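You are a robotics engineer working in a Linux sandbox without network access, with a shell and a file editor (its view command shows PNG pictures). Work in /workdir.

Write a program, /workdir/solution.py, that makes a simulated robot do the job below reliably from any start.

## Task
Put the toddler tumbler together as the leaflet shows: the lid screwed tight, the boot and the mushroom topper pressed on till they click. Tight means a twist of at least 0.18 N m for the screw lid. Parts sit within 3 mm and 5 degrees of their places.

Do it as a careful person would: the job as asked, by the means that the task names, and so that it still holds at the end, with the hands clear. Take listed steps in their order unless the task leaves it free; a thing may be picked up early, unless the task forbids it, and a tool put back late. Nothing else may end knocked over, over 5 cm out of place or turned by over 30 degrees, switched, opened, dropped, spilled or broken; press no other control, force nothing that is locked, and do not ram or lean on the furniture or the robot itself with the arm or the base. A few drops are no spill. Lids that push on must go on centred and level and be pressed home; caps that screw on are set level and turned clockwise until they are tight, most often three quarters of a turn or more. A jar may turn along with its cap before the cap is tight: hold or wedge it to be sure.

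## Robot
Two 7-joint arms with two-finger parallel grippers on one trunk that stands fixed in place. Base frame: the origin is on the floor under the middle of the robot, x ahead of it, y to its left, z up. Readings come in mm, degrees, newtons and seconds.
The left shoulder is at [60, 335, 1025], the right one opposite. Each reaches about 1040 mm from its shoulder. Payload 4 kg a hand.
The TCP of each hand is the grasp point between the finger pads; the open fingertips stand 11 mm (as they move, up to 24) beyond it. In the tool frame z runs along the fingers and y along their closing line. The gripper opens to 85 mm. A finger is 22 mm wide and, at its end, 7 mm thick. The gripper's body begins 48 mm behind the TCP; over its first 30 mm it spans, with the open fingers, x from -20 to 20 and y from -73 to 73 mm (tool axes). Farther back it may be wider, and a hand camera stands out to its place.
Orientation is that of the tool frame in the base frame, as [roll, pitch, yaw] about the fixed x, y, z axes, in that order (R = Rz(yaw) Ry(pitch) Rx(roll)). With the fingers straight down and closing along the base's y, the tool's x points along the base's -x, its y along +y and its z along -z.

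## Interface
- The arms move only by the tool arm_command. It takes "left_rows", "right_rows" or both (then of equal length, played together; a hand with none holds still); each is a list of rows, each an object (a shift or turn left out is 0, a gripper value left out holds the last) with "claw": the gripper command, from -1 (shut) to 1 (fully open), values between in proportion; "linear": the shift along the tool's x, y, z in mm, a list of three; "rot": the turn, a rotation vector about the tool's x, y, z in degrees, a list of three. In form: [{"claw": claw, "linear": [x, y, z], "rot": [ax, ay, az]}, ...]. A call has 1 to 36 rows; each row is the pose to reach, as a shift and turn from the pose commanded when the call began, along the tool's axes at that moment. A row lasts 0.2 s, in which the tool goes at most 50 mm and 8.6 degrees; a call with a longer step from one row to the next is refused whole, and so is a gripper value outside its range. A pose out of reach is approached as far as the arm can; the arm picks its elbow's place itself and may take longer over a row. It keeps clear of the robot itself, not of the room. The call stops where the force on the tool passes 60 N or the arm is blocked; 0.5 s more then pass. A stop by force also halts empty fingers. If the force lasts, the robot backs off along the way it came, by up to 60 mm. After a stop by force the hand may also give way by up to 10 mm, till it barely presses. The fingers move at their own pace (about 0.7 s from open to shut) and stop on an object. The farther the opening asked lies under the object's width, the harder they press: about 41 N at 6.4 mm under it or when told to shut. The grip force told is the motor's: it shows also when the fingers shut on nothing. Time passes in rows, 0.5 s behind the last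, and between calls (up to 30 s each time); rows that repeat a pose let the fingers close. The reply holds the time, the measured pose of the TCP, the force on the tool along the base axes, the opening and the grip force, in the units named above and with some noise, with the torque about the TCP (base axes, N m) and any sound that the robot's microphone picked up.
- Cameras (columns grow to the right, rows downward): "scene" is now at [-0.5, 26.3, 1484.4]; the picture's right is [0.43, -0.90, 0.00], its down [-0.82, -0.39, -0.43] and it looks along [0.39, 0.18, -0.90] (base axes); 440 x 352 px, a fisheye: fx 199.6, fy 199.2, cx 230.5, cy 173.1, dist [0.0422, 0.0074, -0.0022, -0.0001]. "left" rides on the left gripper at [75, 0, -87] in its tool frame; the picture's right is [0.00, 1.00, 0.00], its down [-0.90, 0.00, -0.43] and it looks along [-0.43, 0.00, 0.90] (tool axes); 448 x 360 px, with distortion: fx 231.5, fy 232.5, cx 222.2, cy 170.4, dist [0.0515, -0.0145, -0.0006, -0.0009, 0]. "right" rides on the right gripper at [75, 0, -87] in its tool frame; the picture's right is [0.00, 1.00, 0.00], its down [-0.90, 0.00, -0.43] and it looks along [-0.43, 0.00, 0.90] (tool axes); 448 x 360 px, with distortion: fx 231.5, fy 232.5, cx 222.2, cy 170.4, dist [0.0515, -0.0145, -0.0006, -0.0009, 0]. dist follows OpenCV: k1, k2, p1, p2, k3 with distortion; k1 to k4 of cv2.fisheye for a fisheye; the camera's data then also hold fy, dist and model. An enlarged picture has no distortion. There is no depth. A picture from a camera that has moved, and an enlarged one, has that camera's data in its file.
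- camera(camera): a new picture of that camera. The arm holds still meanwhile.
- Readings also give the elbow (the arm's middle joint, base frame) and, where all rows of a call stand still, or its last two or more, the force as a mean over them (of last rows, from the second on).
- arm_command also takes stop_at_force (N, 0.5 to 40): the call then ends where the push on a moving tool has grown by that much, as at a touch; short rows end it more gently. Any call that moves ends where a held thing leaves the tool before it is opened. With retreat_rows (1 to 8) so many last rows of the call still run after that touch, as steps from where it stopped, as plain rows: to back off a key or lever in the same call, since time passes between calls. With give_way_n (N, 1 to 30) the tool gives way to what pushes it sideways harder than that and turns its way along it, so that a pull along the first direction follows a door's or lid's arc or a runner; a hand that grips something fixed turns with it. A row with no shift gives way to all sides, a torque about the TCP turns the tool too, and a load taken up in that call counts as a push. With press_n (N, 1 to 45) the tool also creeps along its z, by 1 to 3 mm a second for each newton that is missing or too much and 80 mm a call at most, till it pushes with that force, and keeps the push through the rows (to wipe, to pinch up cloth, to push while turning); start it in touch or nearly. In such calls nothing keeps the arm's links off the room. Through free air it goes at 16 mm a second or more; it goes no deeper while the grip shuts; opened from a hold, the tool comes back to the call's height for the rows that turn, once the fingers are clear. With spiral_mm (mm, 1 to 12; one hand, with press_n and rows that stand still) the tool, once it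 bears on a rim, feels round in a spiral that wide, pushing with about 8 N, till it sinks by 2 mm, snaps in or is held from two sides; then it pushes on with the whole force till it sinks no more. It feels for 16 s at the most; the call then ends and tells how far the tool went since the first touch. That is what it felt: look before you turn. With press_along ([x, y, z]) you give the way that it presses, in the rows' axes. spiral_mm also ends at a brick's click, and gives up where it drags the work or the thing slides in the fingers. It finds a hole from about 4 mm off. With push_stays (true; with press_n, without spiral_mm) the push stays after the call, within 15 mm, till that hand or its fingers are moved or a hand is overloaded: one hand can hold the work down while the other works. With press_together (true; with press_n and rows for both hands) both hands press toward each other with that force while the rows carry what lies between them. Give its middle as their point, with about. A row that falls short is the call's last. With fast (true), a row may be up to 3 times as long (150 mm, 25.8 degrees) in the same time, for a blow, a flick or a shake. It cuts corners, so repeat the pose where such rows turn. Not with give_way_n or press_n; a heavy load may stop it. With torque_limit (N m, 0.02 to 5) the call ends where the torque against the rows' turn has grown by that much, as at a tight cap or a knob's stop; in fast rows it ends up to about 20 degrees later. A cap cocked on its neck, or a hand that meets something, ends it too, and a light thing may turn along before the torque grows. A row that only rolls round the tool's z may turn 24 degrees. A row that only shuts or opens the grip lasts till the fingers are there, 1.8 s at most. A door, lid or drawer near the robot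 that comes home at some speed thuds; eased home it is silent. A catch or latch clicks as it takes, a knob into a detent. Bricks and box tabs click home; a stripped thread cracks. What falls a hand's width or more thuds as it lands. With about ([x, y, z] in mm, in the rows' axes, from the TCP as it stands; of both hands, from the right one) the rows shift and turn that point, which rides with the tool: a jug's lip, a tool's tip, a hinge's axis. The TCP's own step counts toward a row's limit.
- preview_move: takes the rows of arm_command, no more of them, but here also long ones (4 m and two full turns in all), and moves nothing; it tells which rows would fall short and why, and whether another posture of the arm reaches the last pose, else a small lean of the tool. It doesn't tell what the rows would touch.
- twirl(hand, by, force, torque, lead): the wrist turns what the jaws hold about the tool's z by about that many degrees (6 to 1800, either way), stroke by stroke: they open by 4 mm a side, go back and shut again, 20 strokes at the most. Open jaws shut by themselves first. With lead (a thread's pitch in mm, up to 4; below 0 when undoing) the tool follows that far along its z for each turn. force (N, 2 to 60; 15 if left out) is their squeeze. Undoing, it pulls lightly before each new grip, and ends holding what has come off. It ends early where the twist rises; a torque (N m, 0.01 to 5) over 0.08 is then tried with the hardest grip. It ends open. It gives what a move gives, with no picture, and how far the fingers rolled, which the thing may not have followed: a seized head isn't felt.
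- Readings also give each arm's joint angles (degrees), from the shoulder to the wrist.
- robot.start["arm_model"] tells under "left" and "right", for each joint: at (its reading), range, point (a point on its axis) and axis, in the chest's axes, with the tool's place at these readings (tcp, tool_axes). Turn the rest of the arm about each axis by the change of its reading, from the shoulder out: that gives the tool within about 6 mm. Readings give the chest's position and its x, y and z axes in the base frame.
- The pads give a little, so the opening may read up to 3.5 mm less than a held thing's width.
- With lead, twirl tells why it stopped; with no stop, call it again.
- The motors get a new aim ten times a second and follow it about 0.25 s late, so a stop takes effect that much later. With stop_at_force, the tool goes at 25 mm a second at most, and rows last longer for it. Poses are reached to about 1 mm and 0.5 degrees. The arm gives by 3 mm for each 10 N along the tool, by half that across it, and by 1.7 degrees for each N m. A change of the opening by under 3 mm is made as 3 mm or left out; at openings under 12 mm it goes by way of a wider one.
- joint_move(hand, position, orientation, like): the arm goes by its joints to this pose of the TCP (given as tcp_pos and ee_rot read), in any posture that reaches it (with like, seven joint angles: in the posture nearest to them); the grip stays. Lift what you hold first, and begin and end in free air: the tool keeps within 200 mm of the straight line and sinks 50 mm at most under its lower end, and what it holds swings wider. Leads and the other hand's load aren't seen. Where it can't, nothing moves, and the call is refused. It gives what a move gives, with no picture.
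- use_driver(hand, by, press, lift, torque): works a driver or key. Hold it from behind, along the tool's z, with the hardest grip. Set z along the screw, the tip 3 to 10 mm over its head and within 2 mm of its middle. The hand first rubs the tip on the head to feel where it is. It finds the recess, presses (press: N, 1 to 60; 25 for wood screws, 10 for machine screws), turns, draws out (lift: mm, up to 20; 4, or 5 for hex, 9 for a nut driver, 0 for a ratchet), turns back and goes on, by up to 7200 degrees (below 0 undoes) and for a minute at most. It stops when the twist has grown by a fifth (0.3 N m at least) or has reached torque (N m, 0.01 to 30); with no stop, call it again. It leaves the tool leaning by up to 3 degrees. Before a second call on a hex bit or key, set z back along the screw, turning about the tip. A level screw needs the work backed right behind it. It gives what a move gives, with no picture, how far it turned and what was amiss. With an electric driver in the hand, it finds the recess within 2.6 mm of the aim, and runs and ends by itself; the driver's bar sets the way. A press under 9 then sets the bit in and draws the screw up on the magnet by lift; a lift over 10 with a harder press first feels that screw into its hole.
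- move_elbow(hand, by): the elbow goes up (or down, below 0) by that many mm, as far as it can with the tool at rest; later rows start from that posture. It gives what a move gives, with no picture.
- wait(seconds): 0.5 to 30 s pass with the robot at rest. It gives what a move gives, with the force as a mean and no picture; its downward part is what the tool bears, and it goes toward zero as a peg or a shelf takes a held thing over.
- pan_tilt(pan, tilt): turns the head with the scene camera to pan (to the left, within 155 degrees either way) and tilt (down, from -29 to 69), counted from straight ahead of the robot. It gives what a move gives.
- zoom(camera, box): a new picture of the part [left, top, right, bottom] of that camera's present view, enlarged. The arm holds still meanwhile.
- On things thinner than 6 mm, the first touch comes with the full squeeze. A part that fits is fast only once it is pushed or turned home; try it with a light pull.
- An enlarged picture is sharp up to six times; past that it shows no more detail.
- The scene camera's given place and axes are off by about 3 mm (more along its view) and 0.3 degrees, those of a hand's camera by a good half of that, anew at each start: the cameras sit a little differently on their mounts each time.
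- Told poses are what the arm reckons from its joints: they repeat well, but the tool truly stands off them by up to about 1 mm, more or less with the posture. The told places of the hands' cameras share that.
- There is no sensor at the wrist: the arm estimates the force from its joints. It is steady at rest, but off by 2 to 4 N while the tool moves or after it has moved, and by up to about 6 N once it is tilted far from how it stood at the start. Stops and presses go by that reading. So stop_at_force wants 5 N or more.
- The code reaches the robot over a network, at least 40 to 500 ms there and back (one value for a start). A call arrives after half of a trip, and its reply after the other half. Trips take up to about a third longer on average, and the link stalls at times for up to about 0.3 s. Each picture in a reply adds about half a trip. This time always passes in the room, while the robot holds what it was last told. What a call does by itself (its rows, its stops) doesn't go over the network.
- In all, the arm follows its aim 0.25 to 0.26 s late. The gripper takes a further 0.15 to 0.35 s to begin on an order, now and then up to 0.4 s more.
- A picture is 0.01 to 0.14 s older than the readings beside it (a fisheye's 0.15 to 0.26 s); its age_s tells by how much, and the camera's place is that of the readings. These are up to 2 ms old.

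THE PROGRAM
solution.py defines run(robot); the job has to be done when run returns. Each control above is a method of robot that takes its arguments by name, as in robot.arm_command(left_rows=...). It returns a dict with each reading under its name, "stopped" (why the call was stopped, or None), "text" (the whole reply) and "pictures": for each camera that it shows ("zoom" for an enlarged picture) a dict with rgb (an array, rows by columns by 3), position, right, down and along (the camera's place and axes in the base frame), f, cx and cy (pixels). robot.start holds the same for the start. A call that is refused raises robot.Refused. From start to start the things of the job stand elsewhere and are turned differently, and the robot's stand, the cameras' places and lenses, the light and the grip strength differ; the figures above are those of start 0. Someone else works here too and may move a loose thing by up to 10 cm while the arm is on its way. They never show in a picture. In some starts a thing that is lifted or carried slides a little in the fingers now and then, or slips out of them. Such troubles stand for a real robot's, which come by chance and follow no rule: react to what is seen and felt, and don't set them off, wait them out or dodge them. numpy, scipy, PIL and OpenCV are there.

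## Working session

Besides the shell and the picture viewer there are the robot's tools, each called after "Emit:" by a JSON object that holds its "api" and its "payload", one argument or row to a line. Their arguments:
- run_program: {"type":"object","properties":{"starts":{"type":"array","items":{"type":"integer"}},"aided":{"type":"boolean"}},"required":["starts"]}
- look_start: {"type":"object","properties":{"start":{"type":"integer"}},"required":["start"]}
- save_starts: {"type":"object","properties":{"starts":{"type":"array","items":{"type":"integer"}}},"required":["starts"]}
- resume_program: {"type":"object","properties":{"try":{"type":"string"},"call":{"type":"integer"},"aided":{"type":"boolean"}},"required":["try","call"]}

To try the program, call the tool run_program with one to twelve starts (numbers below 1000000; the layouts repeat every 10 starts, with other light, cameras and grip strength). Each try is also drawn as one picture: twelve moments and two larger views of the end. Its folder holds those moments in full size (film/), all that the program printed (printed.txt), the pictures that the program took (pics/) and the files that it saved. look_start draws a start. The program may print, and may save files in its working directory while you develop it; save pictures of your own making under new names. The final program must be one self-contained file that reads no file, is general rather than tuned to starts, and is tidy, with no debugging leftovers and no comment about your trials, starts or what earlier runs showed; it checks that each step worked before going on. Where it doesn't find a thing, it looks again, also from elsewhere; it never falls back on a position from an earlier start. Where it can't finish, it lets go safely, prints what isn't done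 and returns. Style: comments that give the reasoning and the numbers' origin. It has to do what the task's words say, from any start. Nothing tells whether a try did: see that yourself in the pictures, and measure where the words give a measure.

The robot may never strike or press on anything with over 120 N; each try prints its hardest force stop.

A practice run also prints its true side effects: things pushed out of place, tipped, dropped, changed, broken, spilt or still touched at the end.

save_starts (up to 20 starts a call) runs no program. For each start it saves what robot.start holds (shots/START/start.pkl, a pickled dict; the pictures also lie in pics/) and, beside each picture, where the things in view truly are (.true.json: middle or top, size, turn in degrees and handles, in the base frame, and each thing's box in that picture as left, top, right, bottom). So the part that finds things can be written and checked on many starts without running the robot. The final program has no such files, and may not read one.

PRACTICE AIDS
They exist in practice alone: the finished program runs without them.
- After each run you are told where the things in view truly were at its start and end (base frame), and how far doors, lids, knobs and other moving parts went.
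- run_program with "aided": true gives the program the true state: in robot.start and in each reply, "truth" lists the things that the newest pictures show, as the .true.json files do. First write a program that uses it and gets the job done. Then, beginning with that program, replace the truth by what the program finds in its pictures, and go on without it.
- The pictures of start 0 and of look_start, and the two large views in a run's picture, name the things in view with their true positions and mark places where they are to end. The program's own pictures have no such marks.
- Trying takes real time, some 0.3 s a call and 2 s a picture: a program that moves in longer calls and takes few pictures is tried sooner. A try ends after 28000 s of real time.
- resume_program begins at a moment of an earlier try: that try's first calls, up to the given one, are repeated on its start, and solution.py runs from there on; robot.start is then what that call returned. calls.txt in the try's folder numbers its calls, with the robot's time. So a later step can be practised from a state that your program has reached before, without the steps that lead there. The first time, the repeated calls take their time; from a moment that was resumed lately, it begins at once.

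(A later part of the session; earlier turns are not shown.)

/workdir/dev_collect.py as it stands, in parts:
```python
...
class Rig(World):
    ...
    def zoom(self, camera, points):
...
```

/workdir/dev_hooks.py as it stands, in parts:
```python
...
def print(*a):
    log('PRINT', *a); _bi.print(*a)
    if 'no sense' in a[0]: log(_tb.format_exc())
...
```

View /workdir/m.png

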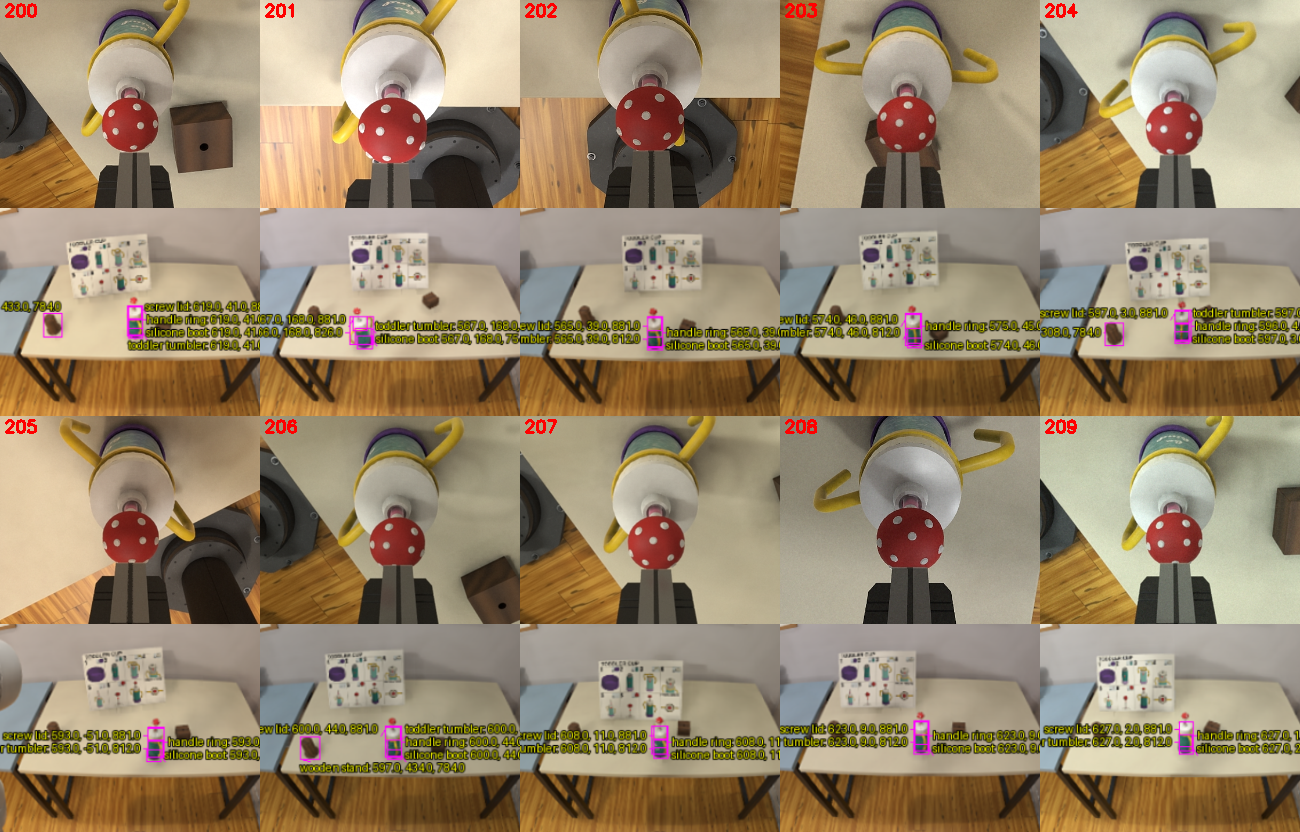

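Emit:
{"api": "run_program", "payload": {
  "starts": [310,311,312,313,314,315,316,317,318,319]
}}

```text
start 310: the program ran to its end; ended at 570 s after 309 calls; force stops 0; side effects: none; picture: runs/043_start310/film.png
truly, at the start (base frame, mm): silicone boot middle [676.0, 23.0, 754.0], turned 41.0 degrees; handle ring middle [707.0, 514.0, 757.0], turned -19.0 degrees; drinking straw middle [634.0, -86.0, 840.0], turned -112.0 degrees; toddler tumbler middle [669.0, 337.0, 769.0], turned 132.0 degrees; screw lid middle [658.0, 125.0, 757.0], turned -112.0 degrees; mushroom topper middle [763.0, 92.0, 753.0], turned -12.0 degrees; wooden stand middle [636.0, 433.0, 784.0], turned -61.0 degrees; straw holder middle [634.0, -86.0, 763.0], turned -112.0 degrees
truly, at the end (base frame, mm): silicone boot middle [593.0, 42.0, 754.0], turned 51.0 degrees; handle ring middle [593.0, 41.0, 826.0], turned 18.0 degrees; drinking straw middle [593.0, 42.0, 842.0], turned -114.0 degrees; toddler tumbler middle [593.0, 42.0, 812.0], turned 133.0 degrees; screw lid middle [593.0, 42.0, 881.0], turned 146.0 degrees; mushroom topper middle [593.0, 42.0, 938.0], turned -42.0 degrees; wooden stand middle [636.0, 433.0, 784.0], turned -61.0 degrees
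The tumbler is put together.

start 311: the program ran to its end; ended at 474 s after 284 calls; force stops 0; side effects: none; picture: runs/043_start311/film.png
truly, at the start (base frame, mm): silicone boot middle [569.0, 174.0, 754.0], turned 10.0 degrees; handle ring middle [627.0, 337.0, 757.0], turned -22.0 degrees; drinking straw middle [810.0, -143.0, 840.0], turned -56.0 degrees; toddler tumbler middle [730.0, 199.0, 769.0], turned -136.0 degrees; screw lid middle [676.0, 58.0, 757.0], turned -58.0 degrees; mushroom topper middle [577.0, 36.0, 753.0], turned -118.0 degrees
truly, at the end (base frame, mm): silicone boot middle [570.0, 173.0, 754.0], turned 10.0 degrees; handle ring middle [571.0, 174.0, 826.0], turned 159.0 degrees; drinking straw middle [571.0, 174.0, 842.0], turned -21.0 degrees; toddler tumbler middle [570.0, 173.0, 812.0], turned 92.0 degrees; screw lid middle [570.0, 173.0, 881.0], turned -71.0 degrees; mushroom topper middle [571.0, 174.0, 938.0], turned -108.0 degrees
The tumbler is put together.

start 312: the program ran to its end; ended at 584 s after 297 calls; force stops 0; side effects: none; picture: runs/043_start312/film.png
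truly, at the start (base frame, mm): silicone boot middle [565.0, 39.0, 754.0], turned 55.0 degrees; handle ring middle [781.0, 54.0, 757.0], turned 80.0 degrees; drinking straw middle [631.0, -103.0, 840.0], turned -113.0 degrees; toddler tumbler middle [692.0, 209.0, 769.0], turned 174.0 degrees; screw lid middle [714.0, -191.0, 757.0], turned -82.0 degrees; mushroom topper middle [716.0, -107.0, 753.0], turned 72.0 degrees; wooden stand middle [690.0, 370.0, 784.0], turned -90.0 degrees; straw holder middle [631.0, -103.0, 763.0], turned -113.0 degrees
truly, at the end (base frame, mm): silicone boot middle [564.0, 40.0, 754.0], turned 50.0 degrees; handle ring middle [564.0, 40.0, 826.0], turned 13.0 degrees; drinking straw middle [563.0, 41.0, 842.0], turned -90.0 degrees; toddler tumbler middle [564.0, 40.0, 812.0], turned 104.0 degrees; screw lid middle [564.0, 40.0, 881.0], turned -61.0 degrees; mushroom topper middle [564.0, 40.0, 938.0], turned 122.0 degrees
The tumbler is put together.

start 313: the program ran to its end; ended at 512 s after 282 calls; force stops 0; side effects: none; picture: runs/043_start313/film.png
truly, at the start (base frame, mm): silicone boot middle [573.0, 46.0, 754.0], turned -37.0 degrees; handle ring middle [764.0, 200.0, 757.0], turned 91.0 degrees; drinking straw middle [602.0, -64.0, 840.0], turned -53.0 degrees; toddler tumbler middle [680.0, 225.0, 769.0], turned -87.0 degrees; screw lid middle [806.0, 25.0, 757.0], turned -90.0 degrees; mushroom topper middle [695.0, 58.0, 753.0], turned 120.0 degrees; straw holder middle [601.0, -64.0, 763.0], turned -53.0 degrees; wooden stand middle [690.0, 420.0, 784.0], turned -90.0 degrees
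truly, at the end (base frame, mm): silicone boot middle [577.0, 46.0, 754.0], turned -38.0 degrees; handle ring middle [577.0, 46.0, 826.0], turned -158.0 degrees; drinking straw middle [577.0, 46.0, 842.0], turned -61.0 degrees; toddler tumbler middle [577.0, 46.0, 812.0], turned 85.0 degrees; screw lid middle [577.0, 46.0, 881.0], turned -105.0 degrees; mushroom topper middle [576.0, 46.0, 937.0], turned 109.0 degrees
The tumbler is put together.

start 314: the program ran to its end; ended at 597 s after 313 calls; force stops 0; side effects: none; picture: runs/043_start314/film.png
truly, at the start (base frame, mm): silicone boot middle [643.0, 6.0, 754.0], turned 7.0 degrees; handle ring middle [597.0, 313.0, 757.0], turned 111.0 degrees; drinking straw middle [715.0, -118.0, 840.0], turned -60.0 degrees; toddler tumbler middle [612.0, 161.0, 769.0], turned -64.0 degrees; screw lid middle [617.0, -146.0, 757.0], turned -109.0 degrees; mushroom topper middle [754.0, 27.0, 753.0], turned 85.0 degrees; straw holder middle [715.0, -118.0, 763.0], turned -60.0 degrees; wooden stand middle [586.0, 308.0, 784.0], turned -117.0 degrees
truly, at the end (base frame, mm): silicone boot middle [598.0, 1.0, 754.0], turned 19.0 degrees; handle ring middle [597.0, 0.0, 826.0], turned -1.0 degrees; drinking straw middle [598.0, 0.0, 842.0], turned -39.0 degrees; toddler tumbler middle [598.0, 1.0, 812.0], turned -123.0 degrees; screw lid middle [598.0, 1.0, 881.0], turned -103.0 degrees; mushroom topper middle [598.0, 0.0, 938.0], turned 54.0 degrees; wooden stand middle [585.0, 307.0, 784.0], turned -117.0 degrees
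The tumbler is put together.

start 315: the program ran to its end; ended at 511 s after 308 calls; force stops 0; side effects: none; picture: runs/043_start315/film.png
truly, at the start (base frame, mm): silicone boot middle [593.0, -51.0, 754.0], turned -89.0 degrees; handle ring middle [555.0, 283.0, 757.0], turned -146.0 degrees; drinking straw middle [700.0, -189.0, 840.0], turned -83.0 degrees; toddler tumbler middle [709.0, 286.0, 769.0], turned 76.0 degrees; screw lid middle [646.0, 60.0, 757.0], turned 110.0 degrees; mushroom topper middle [750.0, 53.0, 753.0], turned 45.0 degrees; straw holder middle [700.0, -189.0, 763.0], turned -83.0 degrees; wooden stand middle [690.0, 420.0, 784.0], turned -90.0 degrees
truly, at the end (base frame, mm): silicone boot middle [594.0, -51.0, 754.0], turned -90.0 degrees; handle ring middle [594.0, -52.0, 826.0], turned 19.0 degrees; drinking straw middle [594.0, -52.0, 842.0], turned -59.0 degrees; toddler tumbler middle [594.0, -51.0, 812.0], turned 113.0 degrees; screw lid middle [594.0, -51.0, 881.0], turned 94.0 degrees; mushroom topper middle [594.0, -52.0, 938.0], turned 15.0 degrees
The tumbler is put together.

start 316: the program ran to its end; ended at 1934 s after 836 calls; force stops 0; side effects: tc collar on the floor; picture: runs/043_start316/film.png
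truly, at the start (base frame, mm): silicone boot middle [600.0, 43.0, 754.0], turned 97.0 degrees; handle ring middle [647.0, 340.0, 757.0], turned -169.0 degrees; drinking straw middle [626.0, -154.0, 840.0], turned -89.0 degrees; toddler tumbler middle [688.0, -57.0, 769.0], turned 4.0 degrees; screw lid middle [838.0, 174.0, 757.0], turned 3.0 degrees; mushroom topper middle [680.0, 222.0, 753.0], turned -131.0 degrees; straw holder middle [626.0, -154.0, 763.0], turned -89.0 degrees; wooden stand middle [597.0, 434.0, 784.0], turned -113.0 degrees
truly, at the end (base frame, mm): silicone boot middle [600.0, 43.0, 754.0], turned 96.0 degrees; handle ring middle [-249.0, 423.0, 38.0], turned 64.0 degrees; drinking straw middle [626.0, -154.0, 840.0], turned -89.0 degrees; toddler tumbler middle [600.0, 43.0, 812.0], turned 21.0 degrees; screw lid middle [838.0, 177.0, 757.0], turned 3.0 degrees; mushroom topper middle [680.0, 222.0, 753.0], turned -131.0 degrees; wooden stand middle [596.0, 434.0, 784.0], turned -113.0 degrees
Setback: the tumbler slipped out of the fingers.
Setback: the tumbler couldn't be taken as it lay.
Setback: the tumbler slipped out of the fingers.
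Setback: the tumbler couldn't be taken as it lay.
Setback: the ring slipped out of the fingers.
Setback: the ring slipped out of the fingers.
Setback: the ring isn't on the cup.
Setback: the ring isn't on the cup.
Setback: the ring isn't on the cup.
Setback: the ring isn't on the cup.
Setback: the ring isn't on the cup.
Setback: the ring isn't on the cup.
Setback: the ring isn't on the cup.
Setback: the ring isn't on the cup.
Setback: the ring isn't on the cup.
Setback: the ring isn't on the cup.
Setback: the ring isn't on the cup.
Setback: the ring isn't on the cup.
Setback: the ring isn't on the cup.
Setback: the ring isn't on the cup.
Not done: ring, lid, straw, topper.

start 317: the program ran to its end; ended at 551 s after 273 calls; force stops 0; side effects: none; picture: runs/043_start317/film.png
truly, at the start (base frame, mm): silicone boot middle [606.0, 10.0, 754.0], turned 113.0 degrees; handle ring middle [590.0, 311.0, 757.0], turned -146.0 degrees; drinking straw middle [734.0, -103.0, 840.0], turned -94.0 degrees; toddler tumbler middle [727.0, 29.0, 769.0], turned -121.0 degrees; screw lid middle [562.0, 109.0, 757.0], turned 93.0 degrees; mushroom topper middle [690.0, 158.0, 753.0], turned -47.0 degrees; straw holder middle [734.0, -103.0, 763.0], turned -94.0 degrees; wooden stand middle [690.0, 420.0, 784.0], turned -90.0 degrees; leaflet middle [911.0, 113.0, 873.0], turned -92.0 degrees
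truly, at the end (base frame, mm): silicone boot middle [609.0, 9.0, 754.0], turned 113.0 degrees; handle ring middle [609.0, 9.0, 826.0], turned -159.0 degrees; drinking straw middle [608.0, 10.0, 842.0], turned -68.0 degrees; toddler tumbler middle [609.0, 9.0, 812.0], turned -123.0 degrees; screw lid middle [609.0, 9.0, 881.0], turned 97.0 degrees; mushroom topper middle [608.0, 10.0, 938.0], turned -77.0 degrees
The tumbler is put together.

start 318: the program ran to its end; ended at 509 s after 287 calls; force stops 0; side effects: none; picture: runs/043_start318/film.png
truly, at the start (base frame, mm): silicone boot middle [623.0, 10.0, 754.0], turned 119.0 degrees; handle ring middle [555.0, 270.0, 757.0], turned -155.0 degrees; drinking straw middle [714.0, -169.0, 840.0], turned -94.0 degrees; toddler tumbler middle [745.0, 294.0, 769.0], turned 15.0 degrees; screw lid middle [709.0, 119.0, 757.0], turned 141.0 degrees; mushroom topper middle [816.0, 201.0, 753.0], turned 23.0 degrees; straw holder middle [714.0, -169.0, 763.0], turned -94.0 degrees
truly, at the end (base frame, mm): silicone boot middle [626.0, 8.0, 754.0], turned 119.0 degrees; handle ring middle [626.0, 8.0, 826.0], turned 18.0 degrees; drinking straw middle [626.0, 8.0, 842.0], turned -71.0 degrees; toddler tumbler middle [626.0, 8.0, 812.0], turned 142.0 degrees; screw lid middle [626.0, 8.0, 881.0], turned 110.0 degrees; mushroom topper middle [626.0, 8.0, 938.0], turned -16.0 degrees
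The tumbler is put together.

start 319: the program ran to its end; ended at 649 s after 348 calls; force stops 0; side effects: none; picture: runs/043_start319/film.png
truly, at the start (base frame, mm): silicone boot middle [624.0, 2.0, 754.0], turned 113.0 degrees; handle ring middle [609.0, 245.0, 757.0], turned 128.0 degrees; drinking straw middle [724.0, -126.0, 840.0], turned -117.0 degrees; toddler tumbler middle [764.0, 0.0, 769.0], turned -42.0 degrees; screw lid middle [580.0, -160.0, 757.0], turned -13.0 degrees; mushroom topper middle [632.0, 125.0, 753.0], turned 124.0 degrees; straw holder middle [724.0, -125.0, 763.0], turned -117.0 degrees; wooden stand middle [690.0, 420.0, 784.0], turned -90.0 degrees
truly, at the end (base frame, mm): silicone boot middle [626.0, 4.0, 754.0], turned 112.0 degrees; handle ring middle [626.0, 4.0, 826.0], turned -159.0 degrees; drinking straw middle [626.0, 4.0, 842.0], turned -94.0 degrees; toddler tumbler middle [626.0, 4.0, 812.0], turned -96.0 degrees; screw lid middle [626.0, 4.0, 881.0], turned -7.0 degrees; mushroom topper middle [626.0, 4.0, 938.0], turned 123.0 degrees
Setback: the tumbler couldn't be taken as it lay.
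Setback: the topper was moved at the last moment.
The tumbler is put together.
```

```bash
cd /workdir && ls runs/043_start316/pics | head -90 | tr '\n' ' '; awk '$1>=120 && $1<=215 {printf "%s:%s:%s ", $1,$2,substr($4,1,5)}' runs/043_start316/calls.txt
```

```text
000_left.json 000_left.png 000_right.json 000_right.png 000_scene.json 000_scene.png 005_scene.json 005_scene.png 007_zoom.json 007_zoom.png 009_zoom.json 009_zoom.png 010_zoom.json 010_zoom.png 011_zoom.json 011_zoom.png 012_zoom.json 012_zoom.png 013_zoom.json 013_zoom.png 015_zoom.json 015_zoom.png 016_zoom.json 016_zoom.png 023_zoom.json 023_zoom.png 026_zoom.json 026_zoom.png 036_zoom.json 036_zoom.png 037_zoom.json 037_zoom.png 038_zoom.json 038_zoom.png 041_zoom.json 041_zoom.png 047_zoom.json 047_zoom.png 050_zoom.json 050_zoom.png 070_zoom.json 070_zoom.png 071_zoom.json 071_zoom.png 072_zoom.json 072_zoom.png 076_zoom.json 076_zoom.png 081_zoom.json 081_zoom.png 084_zoom.json 084_zoom.png 092_zoom.json 092_zoom.png 093_zoom.json 093_zoom.png 094_zoom.json 094_zoom.png 098_zoom.json 098_zoom.png 100_zoom.json 100_zoom.png 104_zoom.json 104_zoom.png 107_zoom.json 107_zoom.png 119_zoom.json 119_zoom.png 120_zoom.json 120_zoom.png 122_zoom.json 122_zoom.png 124_zoom.json 124_zoom.png 130_zoom.json 130_zoom.png 133_zoom.json 133_zoom.png 144_zoom.json 144_zoom.png 148_zoom.json 148_zoom.png 150_zoom.json 150_zoom.png 151_zoom.json 151_zoom.png 153_zoom.json 153_zoom.png 158_zoom.json 158_zoom.png 120:243.9:zoom 121:244.1:zoom 122:247.8:joint 123:248.0:zoom 124:252.7:arm_c 125:255.0:arm_c 126:256.7:arm_c 127:256.8:zoom 128:257.0:zoom 129:259.6:joint 130:262.2:joint 131:263.9:joint 132:267.8:joint 133:271.8:joint 134:274.6:joint 135:277.0:joint 136:277.2:zoom 137:278.9:arm_c 138:281.2:arm_c 139:282.0:arm_c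 140:283.9:arm_c 141:285.5:arm_c 142:287.1:arm_c 143:288.8:arm_c 144:290.4:arm_c 145:292.0:arm_c 146:293.7:arm_c 147:294.9:arm_c 148:296.0:wait 149:297.2:arm_c 150:300.8:joint 151:304.3:joint 152:307.9:joint 153:308.0:zoom 154:308.2:zoom 155:308.4:zoom 156:313.3:arm_c 157:317.1:joint 158:320.9:joint 159:321.1:zoom 160:322.5:arm_c 161:325.0:arm_c 162:325.1:zoom 163:327.7:arm_c 164:329.0:arm_c 165:330.4:arm_c 166:332.0:arm_c 167:333.1:arm_c 168:337.1:joint 169:337.2:zoom 170:337.4:zoom 171:337.6:zoom 172:342.3:arm_c 173:345.8:joint 174:346.0:zoom 175:347.4:arm_c 176:349.7:arm_c 177:349.8:zoom 178:352.4:arm_c 179:353.9:arm_c 180:356.8:arm_c 181:358.1:arm_c 182:358.9:arm_c 183:362.2:joint 184:362.3:zoom 185:362.5:zoom 186:362.7:zoom 187:366.9:joint 188:369.6:joint 189:369.8:zoom 190:372.4:joint 191:374.9:joint 192:378.0:joint 193:378.2:zoom 194:382.0:joint 195:386.4:joint 196:386.5:zoom 197:389.6:joint 198:392.3:joint 199:392.5:zoom 200:396.8:joint 201:399.3:joint 202:399.4:zoom 203:402.2:joint 204:406.1:joint 205:406.3:zoom 206:409.3:joint 207:412.3:joint 208:415.6:joint 209:415.7:zoom 210:419.1:joint 211:422.4:joint 212:422.6:zoom 213:425.4:joint 214:428.2:joint 215:431.5:joint 
```

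```bash
cd /workdir && python3 - <<'E'
import glob,cv2,numpy as np
fs=sorted(glob.glob('runs/043_start316/pics/*zoom.png'))
zs=[l.split() for l in open('runs/043_start316/calls.txt') if 'zoom' in l]
m={int(z[0]):f for z,f in zip(zs,fs)}
print(len(fs),len(zs))
ims=[]
for n in (159,162,169,170,174,177,184,185):
    a=cv2.resize(cv2.imread(m[n]),(330,264)); cv2.putText(a,str(n),(4,16),0,0.55,(0,0,255),2); ims.append(a)
cv2.imwrite('m.png',np.vstack([np.hstack(ims[:4]),np.hstack(ims[4:])]))
E
```

```text
263 263
```

View /workdir/m.png

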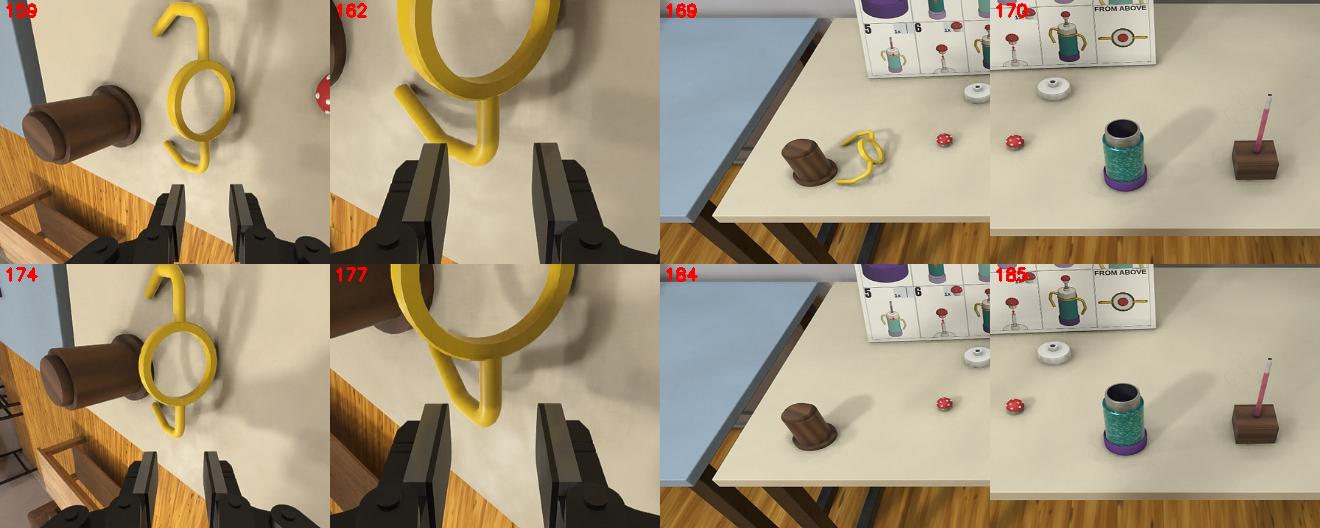

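```bash
cd /workdir && cp solution.py final_a.py && cat > solution.py <<'E'
import numpy as np, cv2
def run(robot):
    ims=[]
    def look(tag):
        r=robot.camera(camera='left'); ims.append(r['pictures']['left']['rgb'])
        s=robot.zoom(camera='scene',box=[90,110,230,222]); ims.append(cv2.resize(s['pictures']['zoom']['rgb'],(448,360)))
        w=robot.wait(seconds=0.5)
        print(tag,w['left_tcp_pos'],w['left_opening'],w['left_grip_force'],[(t['centre'],t['tilt']) for t in (r['truth']+s['truth']) if 'ring' in t['name']][:1])
    print(robot.start['stopped'],robot.start['left_opening'],robot.start['left_grip_force'])
    look('after lift')
    robot.arm_command(left_rows=[{'claw':26.2/42.5-1}]); look('opened')
    cv2.imwrite('seq.png',np.vstack([np.hstack(ims[:2]),np.hstack(ims[2:])])[:,:,::-1])
E
```

```text
(no output)
```

Emit:
{"api": "resume_program", "payload": {
  "try": "043_start316",
  "call": 180,
  "aided": true
}}

```text
start 316: the program ran to its end; ended at 362 s after 7 calls; force stops 0; side effects: none; picture: runs/044_start316/film.png
truly, at the start (base frame, mm): silicone boot middle [600.0, 43.0, 754.0], turned 97.0 degrees; handle ring middle [647.0, 340.0, 757.0], turned -169.0 degrees; drinking straw middle [626.0, -154.0, 840.0], turned -89.0 degrees; toddler tumbler middle [688.0, -57.0, 769.0], turned 4.0 degrees; screw lid middle [838.0, 174.0, 757.0], turned 3.0 degrees; mushroom topper middle [680.0, 222.0, 753.0], turned -131.0 degrees; straw holder middle [626.0, -154.0, 763.0], turned -89.0 degrees; wooden stand middle [597.0, 434.0, 784.0], turned -113.0 degrees
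truly, at the end (base frame, mm): 
stopped in row 10 (left hand): the held thing left the tool; the commanded pose is now the measured one 0.0 35.2
after lift [593.0, 320.7, 890.8] 0.0 35.9 [([620.0, 260.0, 784.0], 172)]
opened [593.0, 320.7, 890.8] 26.0 0.0 []
```

```bash
cd /workdir && cp final_a.py solution.py && cp runs/044_start316/seq.png m.png
```

```text
(no output)
```

View /workdir/m.png

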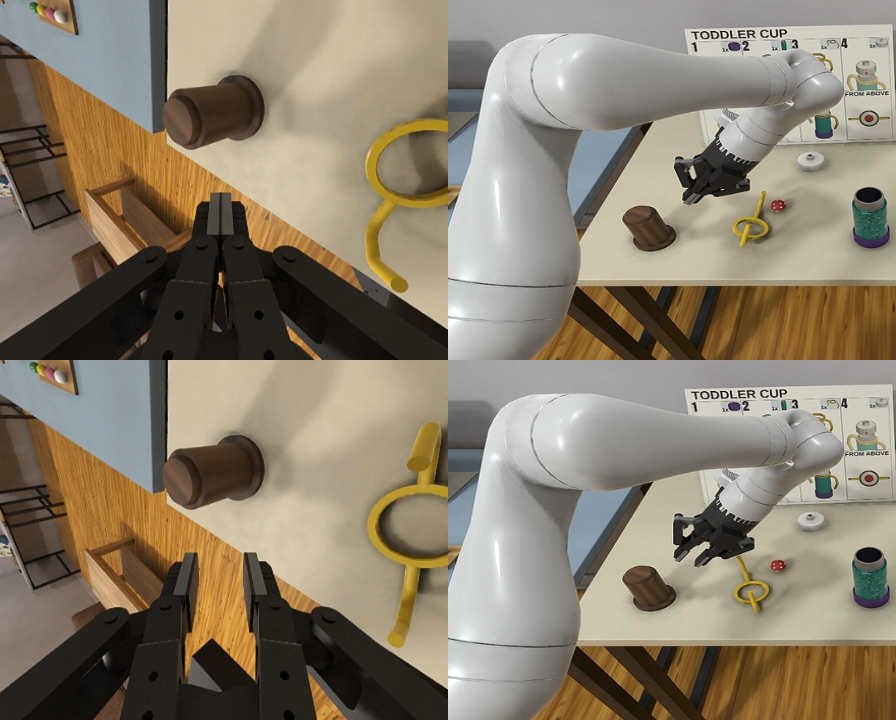

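```bash
cd /workdir && cat > solution.py <<'E'
def run(robot):
    for k in range(7):
        s=robot.zoom(camera='scene',box=[70,90,290,266])
        w=robot.wait(seconds=0.5)
        print(w['time_s'],[(t['centre'],t['tilt'],t['yaw']) for t in s['truth'] if 'ring' in t['name']],[l for l in w['text'].split('\n') if l.startswith('heard')])
E
```

```text
(no output)
```

Emit:
{"api": "resume_program", "payload": {
  "try": "043_start316",
  "call": 180,
  "aided": true
}}

```text
start 316: the program ran to its end; ended at 367 s after 14 calls; force stops 0; side effects: tc collar is still touched; picture: runs/045_start316/film.png
truly, at the start (base frame, mm): silicone boot middle [600.0, 43.0, 754.0], turned 97.0 degrees; handle ring middle [647.0, 340.0, 757.0], turned -169.0 degrees; drinking straw middle [626.0, -154.0, 840.0], turned -89.0 degrees; toddler tumbler middle [688.0, -57.0, 769.0], turned 4.0 degrees; screw lid middle [838.0, 174.0, 757.0], turned 3.0 degrees; mushroom topper middle [680.0, 222.0, 753.0], turned -131.0 degrees; straw holder middle [626.0, -154.0, 763.0], turned -89.0 degrees; wooden stand middle [597.0, 434.0, 784.0], turned -113.0 degrees
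truly, at the end (base frame, mm): silicone boot middle [601.0, 43.0, 754.0], turned 97.0 degrees; handle ring middle [629.0, 371.0, 869.0], turned -171.0 degrees; drinking straw middle [626.0, -154.0, 840.0], turned -89.0 degrees; toddler tumbler middle [601.0, 43.0, 812.0], turned -5.0 degrees; screw lid middle [838.0, 177.0, 757.0], turned 3.0 degrees; mushroom topper middle [680.0, 222.0, 753.0], turned -131.0 degrees; wooden stand middle [597.0, 434.0, 784.0], turned -113.0 degrees; leaflet middle [1012.0, 212.0, 873.0], turned -86.0 degrees
358.4 [([629.0, 371.0, 870.0], 71, -171.0)] []
359.8 [([629.0, 371.0, 869.0], 71, -171.0)] []
361.1 [([629.0, 371.0, 869.0], 71, -171.0)] []
362.5 [([629.0, 371.0, 869.0], 71, -171.0)] []
363.8 [([629.0, 371.0, 870.0], 71, -171.0)] []
365.2 [([629.0, 371.0, 869.0], 71, -171.0)] []
366.5 [([629.0, 371.0, 869.0], 71, -171.0)] []
```

```bash
cd /workdir && cp final_a.py solution.py && md5sum solution.py
```

```text
363e9193770885685e14354c20bafefc  solution.py
```

```bash
cd /workdir && ls runs/044_start316/film | tr '\n' ' '; python3 - <<'E'
import glob,cv2,numpy as np
fs=sorted(glob.glob('runs/044_start316/film/*'))
ims=[cv2.resize(cv2.imread(f)[130:230,110:250],(322,230),interpolation=cv2.INTER_CUBIC) for f in fs if cv2.imread(f) is not None and cv2.imread(f).shape[0]==352][-8:]
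while len(ims)<8: ims.append(ims[0]*0)
cv2.imwrite('m.png',np.vstack([np.hstack(ims[:4]),np.hstack(ims[4:])]))
E
```

```text
00_0s.png 01_20s.png 02_49s.png 03_71s.png 04_89s.png 05_115s.png 06_141s.png 07_184s.png 08_218s.png 09_257s.png 10_321s.png 11_362s.png Traceback (most recent call last):
  File "<stdin>", line 4, in <module>
IndexError: list index out of range
```

View /workdir/m.png

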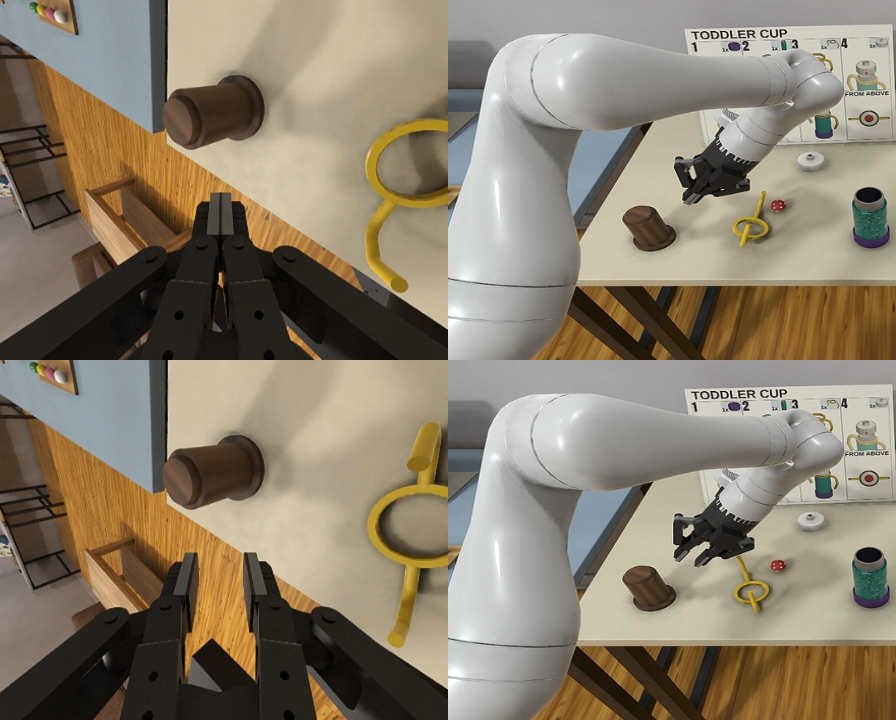

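```bash
cd /workdir && md5sum solution.py final_a.py && python3 -m py_compile solution.py && wc -l solution.py && grep -nE "open\(|np\.load|pickle|imread|imwrite|truth|\.save\(" solution.py | head; sed -n 1,40p solution.py
```

```text
363e9193770885685e14354c20bafefc  solution.py
363e9193770885685e14354c20bafefc  final_a.py
2123 solution.py
"""Put the toddler tumbler together as its leaflet shows.

The tumbler is pressed into the boot, the handle ring goes on its neck, the lid is screwed tight
while the other hand holds the tumbler, the straw goes in, and the topper is pressed on the straw.

The head camera finds the things on the table and the hand cameras measure them closely, by
fitting models of their outlines. A planner picks the hand, grip and posture for each part. Each
part is measured again in the fingers, together with its seat, just before it goes in, and each
step is checked by sight, touch or sound. Units: mm, degrees, N, N m. A pose is a 4 x 4 matrix.
"""
import warnings
from collections import namedtuple
from contextlib import contextmanager
from itertools import product
from operator import itemgetter

import cv2
import numpy as np
from numpy.linalg import inv, norm
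from scipy.sparse.csgraph import dijkstra
from scipy.spatial import ConvexHull
from scipy.spatial.distance import cdist
from scipy.spatial.transform import Rotation

warnings.filterwarnings("ignore", "Gimbal lock")  # a level hand's angles are valid all the same

HANDS = ("left", "right")
OTHER = {"left": "right", "right": "left"}
X, Y, Z = np.eye(3)
first = itemgetter(0)  # choices are kept as tuples that begin with their cost or score
TABLE = 740.0  # height of the table top


class Setback(Exception):
    """A step went wrong in a way that a fresh look and another go may mend."""


class Refusal(Setback):
    """The robot has refused a call, and nothing has moved."""
```

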